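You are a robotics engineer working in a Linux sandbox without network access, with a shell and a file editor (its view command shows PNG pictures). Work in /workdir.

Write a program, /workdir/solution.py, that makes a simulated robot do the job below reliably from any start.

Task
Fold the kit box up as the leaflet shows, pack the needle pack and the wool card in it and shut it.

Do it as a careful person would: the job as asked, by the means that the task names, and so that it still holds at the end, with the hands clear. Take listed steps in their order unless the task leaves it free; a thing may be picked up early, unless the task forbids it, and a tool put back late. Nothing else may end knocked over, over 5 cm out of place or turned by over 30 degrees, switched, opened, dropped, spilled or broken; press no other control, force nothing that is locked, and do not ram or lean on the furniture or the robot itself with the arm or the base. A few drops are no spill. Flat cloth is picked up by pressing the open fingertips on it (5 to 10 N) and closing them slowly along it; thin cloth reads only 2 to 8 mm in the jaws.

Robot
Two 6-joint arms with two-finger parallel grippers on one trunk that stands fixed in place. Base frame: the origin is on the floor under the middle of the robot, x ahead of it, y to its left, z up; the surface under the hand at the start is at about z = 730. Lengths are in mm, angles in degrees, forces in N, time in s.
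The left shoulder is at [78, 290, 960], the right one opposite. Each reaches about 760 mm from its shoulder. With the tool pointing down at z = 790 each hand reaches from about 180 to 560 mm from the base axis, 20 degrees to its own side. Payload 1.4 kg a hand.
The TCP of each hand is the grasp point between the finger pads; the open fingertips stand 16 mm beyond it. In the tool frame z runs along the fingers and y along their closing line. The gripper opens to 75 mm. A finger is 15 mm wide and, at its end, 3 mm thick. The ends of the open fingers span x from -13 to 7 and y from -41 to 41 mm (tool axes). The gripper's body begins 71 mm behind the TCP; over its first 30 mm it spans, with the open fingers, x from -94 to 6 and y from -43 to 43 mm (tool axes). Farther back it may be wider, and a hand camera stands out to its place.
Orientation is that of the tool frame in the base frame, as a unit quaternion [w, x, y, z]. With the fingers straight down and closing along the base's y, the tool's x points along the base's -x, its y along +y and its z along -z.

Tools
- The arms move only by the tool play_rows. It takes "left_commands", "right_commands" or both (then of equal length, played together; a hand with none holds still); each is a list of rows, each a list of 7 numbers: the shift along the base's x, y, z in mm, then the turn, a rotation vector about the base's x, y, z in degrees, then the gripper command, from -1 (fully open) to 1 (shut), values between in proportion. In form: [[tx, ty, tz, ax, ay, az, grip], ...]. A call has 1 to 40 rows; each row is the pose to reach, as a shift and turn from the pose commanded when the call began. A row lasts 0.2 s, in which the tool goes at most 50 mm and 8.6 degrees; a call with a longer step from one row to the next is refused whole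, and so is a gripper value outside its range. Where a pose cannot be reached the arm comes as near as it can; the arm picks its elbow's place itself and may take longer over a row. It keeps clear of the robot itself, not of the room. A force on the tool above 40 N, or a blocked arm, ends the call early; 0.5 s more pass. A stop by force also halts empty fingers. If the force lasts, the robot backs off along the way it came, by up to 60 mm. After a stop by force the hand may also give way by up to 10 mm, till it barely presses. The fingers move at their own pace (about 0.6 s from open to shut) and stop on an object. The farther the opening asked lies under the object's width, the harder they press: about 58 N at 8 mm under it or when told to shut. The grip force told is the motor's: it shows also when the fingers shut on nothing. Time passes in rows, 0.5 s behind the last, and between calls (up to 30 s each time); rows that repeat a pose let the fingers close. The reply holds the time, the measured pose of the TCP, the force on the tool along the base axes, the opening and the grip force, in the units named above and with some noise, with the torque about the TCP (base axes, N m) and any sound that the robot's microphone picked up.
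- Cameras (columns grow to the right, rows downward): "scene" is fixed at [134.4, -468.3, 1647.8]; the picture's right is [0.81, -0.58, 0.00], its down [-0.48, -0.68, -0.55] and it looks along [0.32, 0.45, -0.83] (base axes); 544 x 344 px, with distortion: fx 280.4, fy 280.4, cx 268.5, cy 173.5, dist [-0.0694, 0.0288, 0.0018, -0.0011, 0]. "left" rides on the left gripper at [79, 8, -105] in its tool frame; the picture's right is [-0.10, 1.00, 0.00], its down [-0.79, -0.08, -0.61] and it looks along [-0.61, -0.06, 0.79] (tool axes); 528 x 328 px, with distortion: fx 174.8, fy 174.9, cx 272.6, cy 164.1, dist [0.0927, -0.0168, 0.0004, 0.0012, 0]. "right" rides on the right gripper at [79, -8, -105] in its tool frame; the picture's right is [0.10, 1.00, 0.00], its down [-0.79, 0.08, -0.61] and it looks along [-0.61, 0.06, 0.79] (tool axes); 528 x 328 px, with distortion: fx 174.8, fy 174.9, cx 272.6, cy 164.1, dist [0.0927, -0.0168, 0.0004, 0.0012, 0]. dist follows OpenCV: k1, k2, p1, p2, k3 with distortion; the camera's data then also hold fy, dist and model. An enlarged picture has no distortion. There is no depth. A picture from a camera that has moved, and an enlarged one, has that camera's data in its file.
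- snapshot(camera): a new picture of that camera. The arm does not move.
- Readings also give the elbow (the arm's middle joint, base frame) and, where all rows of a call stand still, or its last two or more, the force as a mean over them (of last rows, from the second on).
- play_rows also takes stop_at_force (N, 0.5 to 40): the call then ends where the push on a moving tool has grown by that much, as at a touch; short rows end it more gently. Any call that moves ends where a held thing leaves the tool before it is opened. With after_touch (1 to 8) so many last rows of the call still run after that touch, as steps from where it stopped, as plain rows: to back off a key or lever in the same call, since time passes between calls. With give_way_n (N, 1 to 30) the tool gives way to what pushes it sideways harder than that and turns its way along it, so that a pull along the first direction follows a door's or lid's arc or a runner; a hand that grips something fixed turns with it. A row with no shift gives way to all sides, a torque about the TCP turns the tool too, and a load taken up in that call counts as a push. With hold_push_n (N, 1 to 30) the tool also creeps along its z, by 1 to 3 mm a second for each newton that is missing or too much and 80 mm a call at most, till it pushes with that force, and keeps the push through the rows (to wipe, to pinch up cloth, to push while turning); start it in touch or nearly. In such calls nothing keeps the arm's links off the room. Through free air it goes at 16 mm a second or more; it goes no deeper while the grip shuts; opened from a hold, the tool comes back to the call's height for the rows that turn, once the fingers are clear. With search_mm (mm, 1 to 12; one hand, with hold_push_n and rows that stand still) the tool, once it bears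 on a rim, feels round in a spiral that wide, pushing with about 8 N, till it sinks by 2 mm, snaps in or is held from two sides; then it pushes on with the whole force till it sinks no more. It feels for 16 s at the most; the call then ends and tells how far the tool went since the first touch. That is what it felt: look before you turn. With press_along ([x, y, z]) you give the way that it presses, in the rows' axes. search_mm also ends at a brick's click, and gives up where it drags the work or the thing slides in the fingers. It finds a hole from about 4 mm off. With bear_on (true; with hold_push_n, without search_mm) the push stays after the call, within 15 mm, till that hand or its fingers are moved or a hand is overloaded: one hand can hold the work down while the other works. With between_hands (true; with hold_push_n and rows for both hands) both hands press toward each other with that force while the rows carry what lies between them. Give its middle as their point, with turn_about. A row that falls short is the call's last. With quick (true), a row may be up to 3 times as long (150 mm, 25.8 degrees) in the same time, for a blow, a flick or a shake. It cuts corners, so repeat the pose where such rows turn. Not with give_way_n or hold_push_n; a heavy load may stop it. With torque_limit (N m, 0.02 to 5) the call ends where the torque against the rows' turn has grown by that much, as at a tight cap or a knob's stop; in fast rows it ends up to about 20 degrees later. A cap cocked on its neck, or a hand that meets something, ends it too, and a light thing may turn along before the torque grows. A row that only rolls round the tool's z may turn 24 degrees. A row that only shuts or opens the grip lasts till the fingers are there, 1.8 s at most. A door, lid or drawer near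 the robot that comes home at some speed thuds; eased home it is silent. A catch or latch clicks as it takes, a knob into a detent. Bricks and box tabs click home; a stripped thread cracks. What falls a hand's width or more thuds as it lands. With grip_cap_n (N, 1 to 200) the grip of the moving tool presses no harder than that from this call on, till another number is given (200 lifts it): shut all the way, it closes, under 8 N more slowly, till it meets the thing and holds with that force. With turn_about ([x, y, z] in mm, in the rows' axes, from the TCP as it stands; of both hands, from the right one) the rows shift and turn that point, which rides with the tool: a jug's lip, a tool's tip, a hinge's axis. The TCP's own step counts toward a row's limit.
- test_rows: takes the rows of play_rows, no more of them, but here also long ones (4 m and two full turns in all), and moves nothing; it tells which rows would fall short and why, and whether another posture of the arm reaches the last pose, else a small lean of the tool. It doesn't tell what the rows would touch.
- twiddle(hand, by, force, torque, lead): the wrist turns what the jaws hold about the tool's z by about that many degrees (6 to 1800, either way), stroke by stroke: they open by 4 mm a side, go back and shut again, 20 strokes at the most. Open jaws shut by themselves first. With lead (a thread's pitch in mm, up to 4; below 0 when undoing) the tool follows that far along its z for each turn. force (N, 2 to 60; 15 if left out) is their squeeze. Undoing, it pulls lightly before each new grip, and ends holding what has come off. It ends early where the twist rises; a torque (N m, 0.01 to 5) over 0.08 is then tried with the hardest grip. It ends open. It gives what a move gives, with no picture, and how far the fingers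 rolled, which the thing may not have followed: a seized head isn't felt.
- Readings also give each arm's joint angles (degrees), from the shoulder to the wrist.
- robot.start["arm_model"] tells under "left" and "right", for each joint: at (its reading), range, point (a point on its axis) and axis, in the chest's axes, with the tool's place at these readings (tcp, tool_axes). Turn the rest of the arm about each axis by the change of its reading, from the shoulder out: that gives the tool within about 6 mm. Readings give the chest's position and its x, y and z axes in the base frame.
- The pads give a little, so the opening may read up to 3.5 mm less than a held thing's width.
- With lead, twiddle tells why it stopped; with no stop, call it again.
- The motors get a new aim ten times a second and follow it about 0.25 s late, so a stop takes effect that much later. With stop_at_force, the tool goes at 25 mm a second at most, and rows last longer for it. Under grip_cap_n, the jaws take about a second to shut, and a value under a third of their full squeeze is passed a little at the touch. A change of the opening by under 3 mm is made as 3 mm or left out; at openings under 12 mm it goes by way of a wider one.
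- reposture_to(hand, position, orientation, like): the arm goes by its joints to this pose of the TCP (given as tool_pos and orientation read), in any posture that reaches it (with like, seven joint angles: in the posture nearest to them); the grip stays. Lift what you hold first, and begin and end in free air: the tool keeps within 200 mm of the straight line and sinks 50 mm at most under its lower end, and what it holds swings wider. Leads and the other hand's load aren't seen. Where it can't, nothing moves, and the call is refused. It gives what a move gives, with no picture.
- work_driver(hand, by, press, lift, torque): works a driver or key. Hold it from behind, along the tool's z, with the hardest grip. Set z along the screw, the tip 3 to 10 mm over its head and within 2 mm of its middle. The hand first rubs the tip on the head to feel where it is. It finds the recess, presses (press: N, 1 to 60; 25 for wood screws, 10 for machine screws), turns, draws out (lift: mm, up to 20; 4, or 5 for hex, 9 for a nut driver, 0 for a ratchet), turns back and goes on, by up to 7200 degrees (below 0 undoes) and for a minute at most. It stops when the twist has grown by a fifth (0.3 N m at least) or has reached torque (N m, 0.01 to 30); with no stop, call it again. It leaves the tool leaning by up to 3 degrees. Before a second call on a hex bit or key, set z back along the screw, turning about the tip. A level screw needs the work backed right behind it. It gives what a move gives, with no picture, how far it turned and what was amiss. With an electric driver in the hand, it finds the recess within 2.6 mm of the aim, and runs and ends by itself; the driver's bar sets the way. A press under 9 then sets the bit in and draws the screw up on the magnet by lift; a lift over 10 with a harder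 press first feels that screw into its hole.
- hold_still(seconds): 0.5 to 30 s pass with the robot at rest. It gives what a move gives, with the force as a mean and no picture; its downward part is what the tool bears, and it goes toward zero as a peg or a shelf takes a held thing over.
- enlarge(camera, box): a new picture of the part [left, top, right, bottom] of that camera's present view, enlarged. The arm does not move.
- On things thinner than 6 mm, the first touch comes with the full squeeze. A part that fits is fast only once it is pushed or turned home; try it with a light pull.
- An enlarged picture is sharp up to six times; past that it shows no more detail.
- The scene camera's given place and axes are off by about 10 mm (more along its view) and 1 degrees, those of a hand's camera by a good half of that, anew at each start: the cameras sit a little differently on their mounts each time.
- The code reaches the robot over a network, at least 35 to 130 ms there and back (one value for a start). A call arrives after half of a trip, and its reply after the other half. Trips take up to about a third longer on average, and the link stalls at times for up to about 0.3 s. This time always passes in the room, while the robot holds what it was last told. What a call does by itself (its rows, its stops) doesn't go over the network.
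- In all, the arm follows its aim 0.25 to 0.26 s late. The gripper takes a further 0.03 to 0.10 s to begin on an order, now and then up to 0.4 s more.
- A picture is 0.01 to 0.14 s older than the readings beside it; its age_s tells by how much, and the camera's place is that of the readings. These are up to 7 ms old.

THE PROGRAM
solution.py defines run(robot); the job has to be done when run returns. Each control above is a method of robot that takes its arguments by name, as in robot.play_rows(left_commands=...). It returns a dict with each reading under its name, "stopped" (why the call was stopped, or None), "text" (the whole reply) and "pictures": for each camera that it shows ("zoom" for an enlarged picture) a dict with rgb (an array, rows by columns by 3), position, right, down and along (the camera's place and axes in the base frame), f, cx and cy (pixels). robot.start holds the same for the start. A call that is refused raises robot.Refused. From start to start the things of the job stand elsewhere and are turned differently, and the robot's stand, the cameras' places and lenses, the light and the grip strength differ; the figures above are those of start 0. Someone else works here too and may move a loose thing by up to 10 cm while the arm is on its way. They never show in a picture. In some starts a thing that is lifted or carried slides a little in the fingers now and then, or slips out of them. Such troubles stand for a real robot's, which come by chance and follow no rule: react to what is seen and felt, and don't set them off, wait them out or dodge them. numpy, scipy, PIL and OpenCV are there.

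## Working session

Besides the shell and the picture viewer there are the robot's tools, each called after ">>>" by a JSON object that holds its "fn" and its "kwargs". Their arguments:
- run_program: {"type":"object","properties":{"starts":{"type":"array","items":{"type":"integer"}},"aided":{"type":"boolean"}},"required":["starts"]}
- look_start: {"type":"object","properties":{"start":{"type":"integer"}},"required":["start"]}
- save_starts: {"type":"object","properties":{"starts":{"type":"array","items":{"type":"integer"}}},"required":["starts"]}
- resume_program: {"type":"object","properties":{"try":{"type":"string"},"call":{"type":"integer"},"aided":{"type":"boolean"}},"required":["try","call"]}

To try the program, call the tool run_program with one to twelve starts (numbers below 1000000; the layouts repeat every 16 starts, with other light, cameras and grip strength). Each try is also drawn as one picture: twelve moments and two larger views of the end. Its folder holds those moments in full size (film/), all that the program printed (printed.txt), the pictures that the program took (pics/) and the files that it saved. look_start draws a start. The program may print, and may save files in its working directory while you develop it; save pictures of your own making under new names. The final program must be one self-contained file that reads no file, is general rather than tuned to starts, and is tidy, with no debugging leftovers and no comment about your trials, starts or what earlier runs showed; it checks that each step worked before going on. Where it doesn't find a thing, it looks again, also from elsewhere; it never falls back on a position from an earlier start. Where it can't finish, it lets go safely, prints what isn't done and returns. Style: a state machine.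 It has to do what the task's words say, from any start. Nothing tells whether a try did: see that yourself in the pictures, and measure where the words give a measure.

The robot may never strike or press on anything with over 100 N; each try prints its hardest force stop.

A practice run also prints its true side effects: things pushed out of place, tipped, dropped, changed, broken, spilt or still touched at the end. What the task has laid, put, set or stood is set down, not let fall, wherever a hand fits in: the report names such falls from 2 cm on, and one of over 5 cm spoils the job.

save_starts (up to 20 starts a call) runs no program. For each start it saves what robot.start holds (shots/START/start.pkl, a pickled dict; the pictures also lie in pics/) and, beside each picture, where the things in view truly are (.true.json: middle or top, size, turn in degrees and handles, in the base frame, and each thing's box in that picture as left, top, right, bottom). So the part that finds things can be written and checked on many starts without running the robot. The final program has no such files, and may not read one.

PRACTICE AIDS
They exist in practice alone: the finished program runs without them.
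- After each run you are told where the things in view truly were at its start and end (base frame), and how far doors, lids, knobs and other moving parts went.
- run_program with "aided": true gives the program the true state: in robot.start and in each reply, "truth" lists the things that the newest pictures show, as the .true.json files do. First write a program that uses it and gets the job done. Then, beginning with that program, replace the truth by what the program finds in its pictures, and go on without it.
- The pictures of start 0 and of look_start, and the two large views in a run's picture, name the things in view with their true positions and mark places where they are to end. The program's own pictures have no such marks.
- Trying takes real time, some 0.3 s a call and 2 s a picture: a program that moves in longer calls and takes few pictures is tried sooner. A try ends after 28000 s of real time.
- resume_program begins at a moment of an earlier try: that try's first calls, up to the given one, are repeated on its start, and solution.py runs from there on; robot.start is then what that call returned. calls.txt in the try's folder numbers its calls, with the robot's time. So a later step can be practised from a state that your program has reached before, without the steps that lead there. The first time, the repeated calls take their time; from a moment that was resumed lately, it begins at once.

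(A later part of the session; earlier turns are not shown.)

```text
truly, at the end (base frame, mm): kit box inside top [385.0, 54.0, 733.0], turned 178.0 degrees; thread reel middle [527.0, -440.0, 751.0], turned -90.0 degrees; yellow t-shirt middle [415.0, -710.0, 732.0], its own corners (two of the hem, then the upper outer ends) [[233.0, -845.0, 732.0], [233.0, -576.0, 735.0], [503.0, -501.0, 733.0], [503.0, -919.0, 733.0]], the middle of its top edge [576.0, -710.0, 732.0], 100% lying open; kit box wall top middle [388.0, 129.0, 782.0], turned to 92.7 degrees (shut 90.0, open 0.0); kit box front wall middle [388.0, 132.0, 757.0], turned to 89.5 degrees (shut 90.0, open 0.0); kit box inner wall middle [388.0, 125.0, 757.0], turned to 86.4 degrees (shut 90.0, open 0.0); kit box lid flap middle [388.0, 121.0, 755.0], turned to 84.9 degrees (shut 90.0, open 0.0)
truly, parts that move: kit box right front ear turns from 90 (shut) to 0 (open) degrees: -0 at the start, -47.9 to 156.4 on the way, 89.6 at the end; kit box inner wall turns from 90 (shut) to 0 (open) degrees: -0 at the start, -0 to 111.3 on the way, 86.4 at the end; kit box wall top turns from 90 (shut) to 0 (open) degrees: -0 at the start, -1.2 to 97.8 on the way, 92.7 at the end; kit box front wall turns from 90 (shut) to 0 (open) degrees: -0 at the start, -3.4 to 90.5 on the way, 89.5 at the end; kit box right side turns from 90 (shut) to 0 (open) degrees: -0 at the start, -0 to 154.6 on the way, 89.8 at the end; kit box left front ear turns from 90 (shut) to 0 (open) degrees: -0 at the start, -34.4 to 155.7 on the way, 89.6 at the end; kit box right back ear turns from 90 (shut) to 0 (open) degrees: 0 at the start, -48.3 to 161.7 on the way, 89.5 at the end; kit box left side turns from 90 (shut) to 0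 (open) degrees: -0 at the start, -0 to 150.7 on the way, 89.8 at the end
While folding the sides up: the robot stopped a move.
While folding the wings and the flap of the lid: the robot stopped a move.
The box is folded, packed and shut.

start 134: the program ran to its end; ended at 2488 s after 1258 calls; force stops 0; side effects: none; picture: runs/108_start134/film.png
truly, at the start (base frame, mm): kit box middle [375.0, 128.0, 731.0], turned -3.0 degrees; needle pack middle [472.0, -206.0, 740.0], turned -117.0 degrees; kit box inside top [375.0, 130.0, 733.0], turned -3.0 degrees; wool card middle [490.0, 497.0, 739.0], turned -166.0 degrees; thread reel middle [527.0, -440.0, 751.0], turned -90.0 degrees; kit box back wall middle [380.0, 230.0, 731.0], turned to -0.0 degrees (shut 90.0, open 0.0); kit box left back ear middle [268.0, 235.0, 731.0], turned to 0.0 degrees (shut 90.0, open 0.0); kit box lid middle [384.0, 327.0, 731.0], turned to 0.0 degrees (shut 90.0, open 0.0); kit box left lid wing middle [283.0, 335.0, 731.0], turned to 0.0 degrees (shut 90.0, open 0.0); kit box left side middle [263.0, 134.0, 731.0], turned to -0.0 degrees (shut 90.0, open 0.0); kit box right back ear middle [492.0, 225.0, 731.0], turned to 0.0 degrees (shut 90.0, open 0.0); kit box right lid wing middle [486.0, 326.0, 731.0], turned to 0.0 degrees (shut 90.0, open 0.0); kit box lid flap middle [389.0, 420.0, 731.0], turned to 0.0 degrees (shut 90.0, open 0.0); kit box right side middle [487.0, 123.0, 731.0], turned to -0.0 degrees (shut 90.0, open 0.0); yellow t-shirt middle [415.0, -710.0, 732.0], its own corners (two of the hem, then the upper outer ends) [[233.0, -845.0, 732.0], [233.0, -576.0, 735.0], [503.0, -501.0, 733.0], [503.0, -919.0, 733.0]], the middle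 of its top edge [576.0, -710.0, 732.0], 100% lying open; kit box front wall middle [370.0, 26.0, 731.0], turned to -0.0 degrees (shut 90.0, open 0.0)
truly, at the end (base frame, mm): kit box middle [406.0, -46.0, 731.0], turned 2.0 degrees; needle pack middle [400.0, -8.0, 743.0], turned -178.0 degrees; kit box inside top [405.0, -44.0, 733.0], turned 2.0 degrees; wool card middle [406.0, -64.0, 742.0], turned -178.0 degrees; thread reel middle [527.0, -440.0, 751.0], turned -90.0 degrees; yellow t-shirt middle [415.0, -710.0, 732.0], its own corners (two of the hem, then the upper outer ends) [[233.0, -845.0, 732.0], [233.0, -576.0, 735.0], [503.0, -501.0, 733.0], [503.0, -919.0, 733.0]], the middle of its top edge [576.0, -710.0, 732.0], 100% lying open; kit box left front ear middle [351.0, -121.0, 757.0], turned to 89.6 degrees (shut 90.0, open 0.0); kit box wall top middle [408.0, -119.0, 783.0], turned to 90.1 degrees (shut 90.0, open 0.0); kit box front wall middle [408.0, -123.0, 757.0], turned to 89.4 degrees (shut 90.0, open 0.0); kit box lid flap middle [408.0, -111.0, 758.0], turned to 86.0 degrees (shut 90.0, open 0.0)
truly, parts that move: kit box back wall turns from 90 (shut) to 0 (open) degrees: -0 at the start, -4.6 to 90.6 on the way, 87.6 at the end; kit box left back ear turns from 90 (shut) to 0 (open) degrees: 0 at the start, -43.1 to 162 on the way, 89.5 at the end; kit box lid turns from 90 (shut) to 0 (open) degrees: 0 at the start, -2.5 to 94.3 on the way, 93.8 at the end; kit box left lid wing turns from 90 (shut) to 0 (open) degrees: 0 at the start, 0 to 165.8 on the way, 95.2 at the end; kit box left side turns from 90 (shut) to 0 (open) degrees: -0 at the start, -0 to 153 on the way, 90.8 at the end; kit box right back ear turns from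 90 (shut) to 0 (open) degrees: 0 at the start, -36.6 to 160.6 on the way, 89.7 at the end; kit box right lid wing turns from 90 (shut) to 0 (open) degrees: 0 at the start, 0 to 166.5 on the way, 93.1 at the end; kit box lid flap turns from 90 (shut) to 0 (open) degrees: 0 at the start, -12.3 to 143.4 on the way, 86 at the end
While folding the wings and the flap of the lid: the robot stopped a move.
While folding the wings and the flap of the lid: the robot stopped a move.
The box is folded, packed and shut.

start 135: the program ran to its end; ended at 2366 s after 1168 calls; force stops 1, the hardest at 40 N; side effects: none; picture: runs/108_start135/film.png
truly, at the start (base frame, mm): kit box middle [437.0, -26.0, 731.0], turned -3.0 degrees; needle pack middle [560.0, -330.0, 740.0], turned 102.0 degrees; kit box inside top [438.0, -24.0, 733.0], turned -3.0 degrees; wool card middle [488.0, 358.0, 739.0], turned -7.0 degrees; kit box left back ear middle [331.0, 82.0, 731.0], turned to 0.0 degrees (shut 90.0, open 0.0); kit box left front ear middle [320.0, -122.0, 731.0], turned to -0.0 degrees (shut 90.0, open 0.0); kit box wall top middle [430.0, -157.0, 731.0], turned to -0.0 degrees (shut 90.0, open 0.0); kit box front wall middle [432.0, -128.0, 731.0], turned to -0.0 degrees (shut 90.0, open 0.0); kit box inner wall middle [429.0, -185.0, 731.0], turned to -0.0 degrees (shut 90.0, open 0.0); kit box left lid wing middle [347.0, 182.0, 731.0], turned to 0.0 degrees (shut 90.0, open 0.0); kit box left side middle [325.0, -20.0, 731.0], turned to -0.0 degrees (shut 90.0, open 0.0); kit box back wall middle [443.0, 76.0, 731.0], turned to -0.0 degrees (shut 90.0, open 0.0); kit box lid middle [449.0, 173.0, 731.0], turned to 0.0 degrees (shut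 90.0, open 0.0); kit box right front ear middle [544.0, -135.0, 731.0], turned to -0.0 degrees (shut 90.0, open 0.0); kit box lid flap middle [454.0, 265.0, 731.0], turned to 0.0 degrees (shut 90.0, open 0.0); kit box right side middle [549.0, -32.0, 731.0], turned to -0.0 degrees (shut 90.0, open 0.0)
truly, at the end (base frame, mm): kit box middle [410.0, -32.0, 731.0], turned 5.0 degrees; needle pack middle [404.0, 5.0, 743.0], turned -176.0 degrees; kit box inside top [410.0, -30.0, 733.0], turned 5.0 degrees; wool card middle [413.0, -52.0, 742.0], turned 4.0 degrees; thread reel middle [577.0, -590.0, 751.0], turned -90.0 degrees; kit box wall top middle [416.0, -105.0, 782.0], turned to 93.6 degrees (shut 90.0, open 0.0)
truly, parts that move: kit box left back ear turns from 90 (shut) to 0 (open) degrees: 0 at the start, -53.7 to 161.5 on the way, 90 at the end; kit box left front ear turns from 90 (shut) to 0 (open) degrees: -0 at the start, -53.4 to 156.4 on the way, 89.6 at the end; kit box wall top turns from 90 (shut) to 0 (open) degrees: -0 at the start, -1.7 to 97.8 on the way, 93.6 at the end; kit box front wall turns from 90 (shut) to 0 (open) degrees: -0 at the start, -1 to 90.6 on the way, 89.5 at the end; kit box inner wall turns from 90 (shut) to 0 (open) degrees: -0 at the start, -0 to 111.7 on the way, 85.6 at the end; kit box left lid wing turns from 90 (shut) to 0 (open) degrees: 0 at the start, 0 to 151.9 on the way, 88 at the end; kit box left side turns from 90 (shut) to 0 (open) degrees: -0 at the start, -0 to 156.3 on the way, 89.9 at the end; kit box back wall turns from 90 (shut) to 0 (open) degrees: -0 at the start, -3 to 90.6 on the way, 90 at the end
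While folding the sides up: the robot stopped a move.
While folding the sides up: the robot stopped a move.
The box is folded, packed and shut.
```

```bash
cd /workdir; ls; wc -l src/*.py; cat go.sh mk.sh
```

```text
__pycache__
cal.pkl
cal2.pkl
cl.sh
dev
ed.py
final_a.py
fine.txt
geo.py
go.sh
last.sh
lg.sh
lk.sh
log.txt
mk.sh
mock.py
mont.py
old
pics
rs.sh
runs
shots
sm.py
solution.py
src
src_v1
src_v2
src_v3
src_v4
start0
t.py
t10.py
t11.py
t12.py
t13.py
t14.py
t15.py
t16.py
t2.py
t20.py
t21.py
t22.py
t23.py
t24.py
t25.py
t26.py
t27.py
t28.py
t29.py
t3.py
t30.py
t31.py
t32.py
t33.py
t34.py
t35.py
t36.py
t37.py
t38.py
t39.py
t4.py
t40.py
t41.py
t42.py
t43.py
t44.py
t45.py
t46.py
t5.py
t6.py
t7.py
t8.py
t9.py
v
   198 src/a_geom.py
   233 src/b_arm.py
   181 src/c_box.py
   378 src/d_see.py
   131 src/dev.py
   191 src/e_move.py
   518 src/f_fold.py
   479 src/g_job.py
  2309 total
#!/bin/bash
# go.sh [extra python line]: build the dev program
cd /workdir; cat src/[a-g]_*.py src/dev.py > solution.py; echo "$1" >> solution.py; python3 -m py_compile solution.py
#!/bin/bash
cd /workdir; ./go.sh; export OMP_NUM_THREADS=1 OPENBLAS_NUM_THREADS=1
echo "$@" | tr ' ' '\n' | xargs -P2 -I{} sh -c 'python3 mock.py {} > /tmp/o{} 2>&1'
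for n in "$@"; do echo "--- $n $(tail -n 2 /tmp/o$n | tr '\n' ' ' | cut -c1-150) $(grep 'slide to\|shove' /tmp/mk$n/log.txt | sed 's/.*slide to //;s/array//' | tr -d '\n')"; grep "!!\|TROUBLE" /tmp/mk$n/log.txt | cut -c1-170 | awk '!s[$0]++' | head -${MAXL:-8}; done
```

```bash
cd /workdir; cat src/g_job.py
```

```text
# ---------------------------------------------------------------- the job

SLOTS = {"needle pack": 36, "wool card": -19}   # from the floor's middle toward the back wall

# state: what it achieves, how often it may run, and the creases that it works on
STATES = {
    "find_blank": ("finding the blank", 4, []),
    "calibrate": ("calibrating the arms on the blank", 4, []),
    "find_things": ("finding the needle pack and the wool card", 3, []),
    "make_room": ("making room for the blank", 8, []),
    "sides": ("folding the sides up", 24, ["left side", "right side"]),
    "ears": ("folding the ears in", 10, [name for name in CREASES if name.endswith("ear")]),
    "front_wall": ("folding the front wall up", 14, ["front wall", "inner wall"]),
    "wall_top": ("folding the wall top over", 5, ["front wall", "inner wall"]),
    "inner_wall": ("locking the inner wall", 8, ["front wall", "inner wall"]),
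    "back_wall": ("folding the back wall up", 12, ["back wall", "lid", "lid flap"]),
    "rock_over": ("rocking the box onto its lid", 16, ["back wall"]),
    "lid_creases": ("folding the wings and the flap of the lid", 48, ["left lid wing", "right lid wing", "lid flap"]),
    "rock_back": ("rocking the box back onto its floor", 12, ["back wall"]),
    "pack": ("packing the box", 10, ["back wall"]),
    "shut": ("shutting the lid", 12, ["back wall", "lid"]),
    "inspect": ("tucking the wings and the flap of the lid in", 2, []),
    "leave_edge": ("pushing the box clear of the table's edge", 4, ["lid"]),
}


def footprint(name, patch):
    """Discs (x, y, radius) that cover a thing."""
    length, width = THINGS[name][:2]
    return vec(*[(*(patch.place + t * length * heading(patch.heading))[:2], width / 2)
                 for t in np.linspace(-0.4, 0.4, 5)])


def takings(name, patch):
    """The poses that take a thing across its width, each with a mark for how upright it is."""
    width = THINGS[name][1]
    for flip, lean, roll in product((0, 180), (0, 10, 20, 30), (0, -8, 8, -16, 16)):
        side, raised = heading(patch.heading + flip), 4 + 6 * sind(lean) + 0.6 * width * abs(sind(roll))
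        yield (-0.25 * lean - abs(roll), side,
               Aim(patch.place + raised * Z, turn(side * roll) @ leaning(side, lean), min(width + 24, OPEN)))


class Job(Folder):
    """The state machine. A state does one step, measures the result, and names the state to go on with."""

    def __init__(self, robot):
        super().__init__(robot)
        self.state, self.visits, self.shaken = "find_blank", Counter(), False
        self.calibration, self.survey = None, []
        self.loose, self.packed = {}, set()

    def run(self):
        while self.state and self.visits[self.state] < STATES[self.state][1]:
            self.visits[self.state] += 1
            try:
                if self.shaken:
                    self.look_again()
                self.state, self.shaken = getattr(self, self.state)(), False
            except (Trouble, self.robot.Refused, ValueError, cv2.error) as trouble:
                print(f"While {STATES[self.state][0]}: {trouble}.")
                self.shaken = True
                self.stand_clear()
        self.stand_clear()
        if self.state:
            print("Not done:", ", ".join(STATES[state][0] for state in list(STATES)[list(STATES).index(self.state):]))
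        else:
            print("The box is folded, packed and shut.")

    def look_again(self):
        """Measure the creases that the present state works on."""
        creases = STATES[self.state][2]
        if self.state == "shut":
            self.look(self.front_hand, creases, guesses=(SHUT, GAPING))
        elif creases:
            self.look(self.front_hand if "front wall" in creases else self.lid_hand, creases)

    def stand_clear(self):
        """Let go of the card, and take both hands out of the way."""
        for hand in HANDS:
            arm = self.arms[hand]
            try:
                if self.box and clearance(hand, Aim(*arm.pose(), arm.width, np.zeros(3)), self.box.cloud) < 30:
                    arm.rest()
                    self.let_go(hand, min(arm.width + 15, OPEN), 50)
                self.park(hand)
            except (Trouble, self.robot.Refused) as trouble:
                print(f"While standing clear: {trouble}.")

    def angle(self, name):
        return self.box.angles[name]

    def measure_table(self, views):
        self.table_edge, self.far_limit = find_table_edge(views, self.box), self.box.cloud[:, 0].max() + 25

    def find_blank(self):
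        self.box, self.table_edge, views = None, -np.inf, []
        for posts in zip(LOOKOUTS[::2], LOOKOUTS[1::2]):
            views += [self.lookout(*post) for post in posts]
            self.calibration = Calibration(self.arms, find_blank(views))
            if sum(self.calibration.add(view) for view in views):
                self.calibration.solve()
                self.box, self.survey = self.calibration.box, views
                self.measure_table(views)
                return "calibrate"
        raise Trouble("the blank is not in sight")

    def calibration_poses(self, hand, count):
        """Poses that show much of the blank and differ as much as they can in their joint angles."""
        aims = [aim for along, distance in product((-90, 50, 190), (250, 330))
                for aim in self.viewpoints(hand, self.box.place(0, along), distance)]
        aims = [aim for aim, (_, shown) in zip(aims, self.foresee(hand, Fit([], self.box), aims)) if shown > 170]
        if len(aims) < count:
            raise Trouble("the blank cannot be seen from enough sides")
        joints = vec(*[self.arms[hand].joints(aim)[0] for aim in aims])
        joints /= joints.std(0)
        chosen = [np.argmin(np.linalg.norm(joints - joints.mean(0), axis=1))]
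        while len(chosen) < count:
            chosen.append(np.argmax(cdist(joints, joints[chosen]).min(1)))
        return [aims[i] for i in chosen[:1] + sorted(chosen[1:], key=lambda i: joints[i, 5])]

    def calibrate(self):
        calibration, views = self.calibration, []
        for hand in HANDS:
            self.park(other(hand))
            for index, aim in enumerate(self.calibration_poses(hand, 9)):
                self.travel(hand, aim)
                views.append(self.picture(hand))
                if calibration.add(views[-1]) and index < 2:
                    calibration.solve()
            calibration.apexes[hand] = views[-1], find_apexes(views[-9:])
        misses = calibration.solve()
        self.box = calibration.box
        good = Counter(view.arm.hand for (view, _, _), miss in zip(calibration.sightings, misses) if miss < 4)
        if min(good[hand] for hand in HANDS) < max(6, 0.4 * len(misses) - 1):
            return "find_blank"
        self.survey += views
        self.measure_table(views)
        return "find_things"

    def find_things(self):
        for name in THINGS:
            patches = [patch for view in self.survey for patch in view.find(name) if patch.whole or patch.cut]
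            patches.sort(key=lambda patch: (not patch.whole, -patch.area))
            self.locate(name, [patch.place for patch in patches[:3]])
        self.look(self.lid_hand)
        return "make_room"

    def overlook(self, spot, table_edge=-np.inf):
        """A picture of a spot on the table, from as nearly above it as a hand gets."""
        hand = nearer_hand(spot)
        self.park(other(hand))
        aims = self.viewpoints(hand, spot, 260) or self.viewpoints(hand, spot * (0.8, 0.9, 1), 330)
        self.travel(hand, best([(-(aim.R @ GAZE)[2], aim) for aim in aims], "look at the table"))
        return self.picture(hand, table_edge)

    def locate(self, name, hints):
        """Find a loose thing: first at the places hinted at, then all along the table."""
        for spot in [*hints, *[vec(x, y, TABLE) for x in (450, 560, 330) for y in (250, -250, 450, -450, 50)]]:
            for _ in range(3):
                patches = [patch for patch in self.overlook(spot).find(name) if patch.whole or patch.cut]
                if not patches:
                    break
                patch = max(patches, key=lambda patch: (patch.whole, patch.area))
                if patch.whole:
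                    self.loose[name] = patch
                    return patch
                spot = patch.place
        raise Trouble(f"the {name} is not in sight")

    def space(self, at, discs=None):
        """How far the card would be from the loose things, or from other discs, if the box lay elsewhere."""
        if discs is None:
            discs = np.vstack([footprint(name, patch) for name, patch in self.loose.items()])
        card = (self.box.rim[0] - self.box.place(0, 0)) @ turn(Z * (self.box.yaw - at.yaw)) + (at.x, at.y, 0)
        return np.min(cdist(discs[:, :2], card[:, :2]) - discs[:, 2:])

    def take_up(self, hand, name, pick):
        """Grip a thing. False if it no longer lies where it was found, or if the jaws do not hold it."""
        _, width, height, _ = THINGS[name]
        self.park(other(hand))
        self.approach(hand, pick.but((height + 12) * Z))
        if self.picture(hand).shift_of(name, self.loose[name]) > 8 + 2 * self.visits[self.state]:
            return False
        self.move(hand, pick, stride=12)
        self.settle(hand, within=1.5)
        return self.arms[hand].miss()[0][2] > -9 and height - 6 < self.grip(hand, 0, cap=22) < width + 6

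    def set_free(self, hand, name):
        arm = self.arms[hand]
        self.move(hand, arm.aim.but(width=min(max(arm.width, THINGS[name][1]) + 9, OPEN)))
        self.lift(hand, 60)

    def plan_shove(self, name, lane):
        """The hand, the grip and the shortest shift over bare table that get a thing out of the blank's lane."""
        patch, cells = self.loose[name], GRID[..., :2].reshape(-1, 2)
        discs = footprint(name, patch)
        bare = from_above(self.survey, "table") > 0.5 + 0.2 * from_above(self.survey, "open")
        taken = cells[~bare.ravel() & (cdist(cells, discs[:, :2]).min(1) > discs[0, 2] + 55)]
        arm, farthest = self.arms[nearer_hand(patch.place)], max(self.far_limit - 30 - max(discs[:, 0]), 0)
        for shift in sorted((vec(*step, 0) for step in product(range(-240, 241, 20), repeat=2)), key=np.linalg.norm):
            if (self.space(lane, discs + shift) > 42 and shift[0] <= farthest
                    and min(cdist(discs[:, :2] + t * shift[:2], taken).min() for t in (0.5, 1)) > discs[0, 2] + 25):
                options = [(mark, (arm.hand, pick, shift)) for mark, _, pick in takings(name, patch)
                           if arm.room([pick.but(way + up * Z) for way in (0, shift) for up in (0, 60)]) > 6]
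                if options:
                    return best(options, f"shift the {name}")

    def make_room(self):
        sign = np.sign(self.box.back[1])
        lane = Box(np.clip(self.table_edge + 105, 385, 412), -15 * sign, 90 - 87 * sign)
        for name, patch in self.loose.items():
            plan = self.space(lane, footprint(name, patch)) < 27 and self.plan_shove(name, lane)
            if plan and self.visits["make_room"] < 6:
                hand, pick, shift = plan
                if self.take_up(hand, name, pick):
                    self.move(hand, pick.but(shift, width=0), stride=12)
                self.set_free(hand, name)
                self.locate(name, [patch.place + shift, patch.place])
                return "make_room"
        return "sides"

    def arrange(self, *shifts, x=405, least=None):
        """Slide the box to where the hands work best, as far as the table and the loose things allow.

        That is at x, and by one of the shifts from the middle toward the lid's side; the farther from those, the
        nearer to the robot, down to the least x. True if the box was moved.
        """
        box, sign, options = self.box, np.sign(self.box.back[1]), []
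        x, least = min(x, self.far_limit - 140), least or np.clip(self.table_edge + 105, 375, 412)
        for y, nearer, turned in product(range(-200, 201, 10), (0, 20, 40), (0, -7, 7, -14, 14)):
            off = min(abs(y - sign * shift) for shift in shifts)
            goal = Box(max(least, x - off / 2 - nearer), y, 90 - 87 * sign + turned, box.angles)
            cost = off + 1.5 * nearer + 8 * abs(turned) + 0.2 * abs(y - box.y) + 6 * max(0, 35 - self.space(goal))
            options.append((cost, goal))
        for _, goal in sorted(options, key=lambda option: option[0]):
            offs = vec(goal.x - box.x, goal.y - box.y, wrapped(goal.yaw - box.yaw))
            if np.all(abs(offs) < vec(18, 40, 6) / (1 + self.shaken)):
                return False
            if min(self.space(box.toward(goal, t)) for t in np.linspace(0, 1, 9)) > min(12, self.space(box) - 1):
                (self.lead if self.angle("front wall") > 80 else self.slide)(goal)
                self.look(self.lid_hand)
                return True
        return False

    def arrange_for(self, name, *shifts):
        """Slide the box to where a flap on its far side is in reach, or one on its near side lies on the table."""
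        if (self.box.middle(name) - self.box.place(0, 0)) @ self.box.away > 0:
            return self.arrange(*shifts, x=390, least=max(self.table_edge + 55, 340))
        x = np.clip(self.table_edge + 160, 400, 475)
        return self.arrange(*shifts, x=x, least=x)

    def sides(self):
        low = [name for name in self.box.pair("side") if self.angle(name) < 85]
        if not low:
            return "ears"
        name = low[0]
        if self.arrange_for(name, 120, -120):
            return "sides"
        if self.angle(name) < 45:
            self.stroke(name, HANDS, [along * self.box.back for along in (-25, 0, 25)], 130)
        else:
            hand = self.sweep_side(name, 25 if self.angle(name) > 75 else 23)
            self.look(hand, [name], [ear for ear in CREASES if PANELS[ear][0] == name])
        return "sides"

    def fold_ears(self, hand, names, holding_places):
        peaks = {name: 157 + 5 * ("back" in name) + 6 * (self.angle(name) > 60) for name in names}
        ways = [self.ear_way(hand, name, peaks[name]) for name in names]
        self.travel(hand, self.above(hand, ways[0][0]))
        self.hold(other(hand), holding_places, sum(ways, []), 10)
        for name in names:
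            self.fold_ear(hand, name, peaks[name])
        self.lift(other(hand), 40)
        self.look(hand, names, self.box.pair("side"))

    def ears(self):
        """The back ears must rest beyond square, or the back wall wedges on them as it comes up."""
        for hand, end, least, shift, holding in ((self.lid_hand, "back", 90.5, 50, -140),
                                                 (self.front_hand, "front", 85, -50, 190)):
            names = [name for name in self.box.pair(f"{end} ear") if self.angle(name) < least]
            if names:
                if not self.arrange(shift):
                    self.fold_ears(hand, names, [self.box.place(0, holding, CARD)])
                return "ears"
        return "sides" if min(map(self.angle, self.box.pair("side"))) < 80 else "front_wall"

    def front_wall(self):
        hand = self.front_hand
        if self.angle("front wall") > 35:
            return "wall_top"
        if self.arrange(-50):
            return "front_wall"
        if self.angle("front wall") + self.angle("inner wall") > 21:
            self.pull_front(hand)
            self.look(hand, ["front wall", "inner wall"])
        else:
            self.stroke("inner wall", [hand], [-20 * self.box.away], 160, widest=6)
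        return "front_wall"

    def wall_top(self):
        self.bend_wall_top(self.front_hand)
        self.look(self.front_hand, ["front wall", "inner wall"], ["wall top"])
        return "inner_wall" if self.angle("wall top") + self.angle("inner wall") > 42 else "wall_top"

    def inner_wall(self):
        hand = self.front_hand
        if self.angle("front wall") < 78:
            self.clicks = 0
        if self.clicks < 2:
            self.lock_front(hand)
            self.look(hand, ["front wall"])
        if self.angle("front wall") >= 78:
            self.press_wall_top(hand, (45, 0, -45)[self.visits["inner_wall"] % 3])
            self.look(hand, ["front wall"], [*self.box.pair("side"), *self.box.pair("back ear")])
        if self.angle("front wall") > 83 and self.clicks >= 2:
            self.box = self.box.but(TRAY)
            return "back_wall"
        if self.angle("front wall") >= 78:
            return "inner_wall"
        self.box = self.box.but({"wall top": 48, "inner wall": 55})
        self.look(hand, ["front wall", "inner wall"])
        return "inner_wall" if self.angle("wall top") + self.angle("inner wall") > 55 else "wall_top"

    def back_wall(self):
        hand, ears = self.lid_hand, self.box.pair("back ear")
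        if self.angle("back wall") > 35:
            return "rock_over"
        flat = self.angle("back wall") < 5
        sprung = [name for name in ears if self.angle(name) < (87 if flat else 93)]
        if flat and self.arrange(30 if sprung else -20):
            return "back_wall"
        if sprung:
            self.fold_ears(hand, sprung, [self.box.place(0, -71, 55)])
        elif flat and self.angle("lid flap") < 23:
            self.stroke("lid flap", [hand], [-15 * self.box.away], 128, widest=11)
        else:
            self.raise_lid(hand)
            self.look(hand, ["back wall", "lid flap"], ["lid"])
        return "back_wall"

    def rock_over(self):
        """With the box rocked onto its lid, the table backs the creases of the wings and of the flap."""
        if self.angle("tipped"):
            return "lid_creases"
        if self.angle("back wall") <= 35:
            return "back_wall"
        self.lead(self.box.but({"tipped": 1}))
        self.look(self.lid_hand, touched=["lid"])
        return "rock_over"

    def lid_creases(self):
        hand, low = self.lid_hand, [name for name in self.box.pair("lid wing") if self.angle(name) < 86]
        if not self.angle("tipped"):
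            return "rock_over"
        if low:
            if not self.arrange_for(low[0], -50):
                self.stroke(low[0], [hand], [-10 * self.box.back], 167)
        elif self.angle("lid flap") >= 62:
            return "rock_back"
        elif not self.arrange(-30):
            self.stroke("lid flap", [hand], [-15 * self.box.away], 128 + 6 * (self.angle("lid flap") > 54))
        return "lid_creases"

    def rock_back(self):
        wings = self.box.pair("lid wing")
        if not self.angle("tipped"):
            return "pack" if min(map(self.angle, wings)) >= 80 and self.angle("lid flap") >= 56 else "rock_over"
        self.lead(self.box.but({"tipped": 0}))
        self.look(self.lid_hand, [*wings, "lid flap"], ["lid"])
        return "rock_back"

    def plan_transfer(self, name, patch):
        """The hand, and its poses that take a thing and set it in its slot. None if the thing is out of reach."""
        box, options = self.box, []
        shift = box.place(0, SLOTS[name], CARD) - patch.place
        for hand, (mark, side, pick) in product(HANDS, takings(name, patch)):
            put = pick.but(shift, R=turn(Z * (bearing(-box.away) - bearing(side))) @ pick.R, width=THINGS[name][1] + 8)
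            room = self.arms[hand].room([pick, pick.but(40 * Z), put, put.but(75 * Z)])
            if room > 2:
                space = min(clearance(hand, aim, box.standing) for aim in (pick, put, put.but(75 * Z)))
                options.append((2 * min(room, 12) + 1.5 * min(space, 4) + mark, (hand, pick, put)))
        return best(options, f"put the {name} in") if options else None

    def draw_near(self, name, patch):
        """Bear on the top of a thing with a fingertip, and drag it toward where the hand works best."""
        hand, options = nearer_hand(patch.place), []
        way = unit((arm_foot(hand) + 380 * X - patch.place) * (1, 1, 0))
        _, _, height, length = THINGS[name]
        for along, lean in product(np.linspace(-0.38, 0.38, 5), (0, 15, 30, 45)):
            top = patch.place + along * length * heading(patch.heading) + height * Z
            R = leaning(unit((arm_foot(hand) - top) * (1, 1, 0)), lean)
            aim = Aim(top, R, 0, fingertip(R, X, 0, lean))
            room = self.arms[hand].room([aim.but(force=-8 * Z), aim.but(40 * Z), aim.but(70 * way)])
            if room > 3:
                options.append((min(room, 20) - 0.1 * lean - 20 * abs(along), aim))
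        aim = best(options, f"reach the {name}")
        self.park(other(hand))
        self.press(hand, aim, 8)
        self.move(hand, aim.but(70 * way, force=3 * way - 8 * Z), stride=10)
        self.arms[hand].rest()
        self.lift(hand)

    def transfer(self, name, hand, pick, put):
        """Put a thing in its slot, or back where it lay if the way is barred."""
        if self.take_up(hand, name, pick):
            self.carrying = [vec(*pick.R.T @ (vec(x, y, TABLE + 12) - pick.tcp), radius)
                             for x, y, radius in footprint(name, self.loose[name])]
            try:
                self.approach(hand, self.above(hand, put.but(width=0)), within=1.5)
                self.move(hand, put.but(10 * Z, width=0), put.but(-2 * Z, width=0), stride=12)
            except Trouble:
                if self.grip(hand, 0) > THINGS[name][2] - 6:
                    self.travel(hand, pick.but(width=0))
            finally:
                self.carrying = []
        self.set_free(hand, name)
        self.look(hand)

    def lies_inside(self, name):
        """Whether a thing lies on the floor of the box, clear of where the wings and the flap of the lid go."""
        box, (length, width) = self.box, THINGS[name][:2]
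        for patch in self.overlook(box.place(0, SLOTS[name])).find(name, TABLE + CARD):
            corners = vec(*product((-length / 2, length / 2), (-width / 2, width / 2), [0]))
            corners = corners @ turn(Z * patch.heading).T + patch.place - box.place(0, 0)
            if np.all(abs(corners @ box.away) < 84) and np.all(abs(corners @ box.back - 8) < 73):
                return True
        return False

    def pack(self):
        missing = [name for name in SLOTS if name not in self.packed]
        if self.angle("tipped"):
            return "rock_back"
        if not missing:
            return "shut"
        name = missing[0]
        patch = self.locate(name, [self.loose[name].place, self.box.place(0, SLOTS[name])])
        plan = self.plan_transfer(name, patch)
        if plan:
            self.transfer(name, *plan)
            if self.lies_inside(name):
                self.packed.add(name)
        else:
            self.draw_near(name, patch)
        return "pack"

    def shut(self):
        gape = 180 - self.angle("back wall") - self.angle("lid")
        if self.angle("back wall") > 82 and gape < min(2 + self.visits["shut"], 8):
            return "inspect"
        if gape < 20:
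            self.press_lid(self.lid_hand)
        elif self.visits["shut"] == 1 or not self.arrange(-30):
            self.shut_lid(self.lid_hand)
        self.look_again()
        return "shut"

    def inspect(self):
        """No card may show where a wing or the flap would lie if it had stayed outside."""
        for name in (*self.box.pair("lid wing"), "lid flap"):
            outside = self.box.but({name: 10})
            view = self.overlook(outside.middle(name), self.table_edge)
            if view.mismatch(self.box, view.camera()) - view.mismatch(outside, view.camera()) > 500:
                self.look(self.lid_hand)
                return "inspect"
        return "leave_edge"

    def leave_edge(self):
        overhang = self.table_edge - self.box.cloud[:, 0].min()
        if overhang < 12:
            return None
        self.push_box(overhang + 15)
        self.look(self.lid_hand)
        return "leave_edge"


def run(robot):
    Job(robot).run()
```

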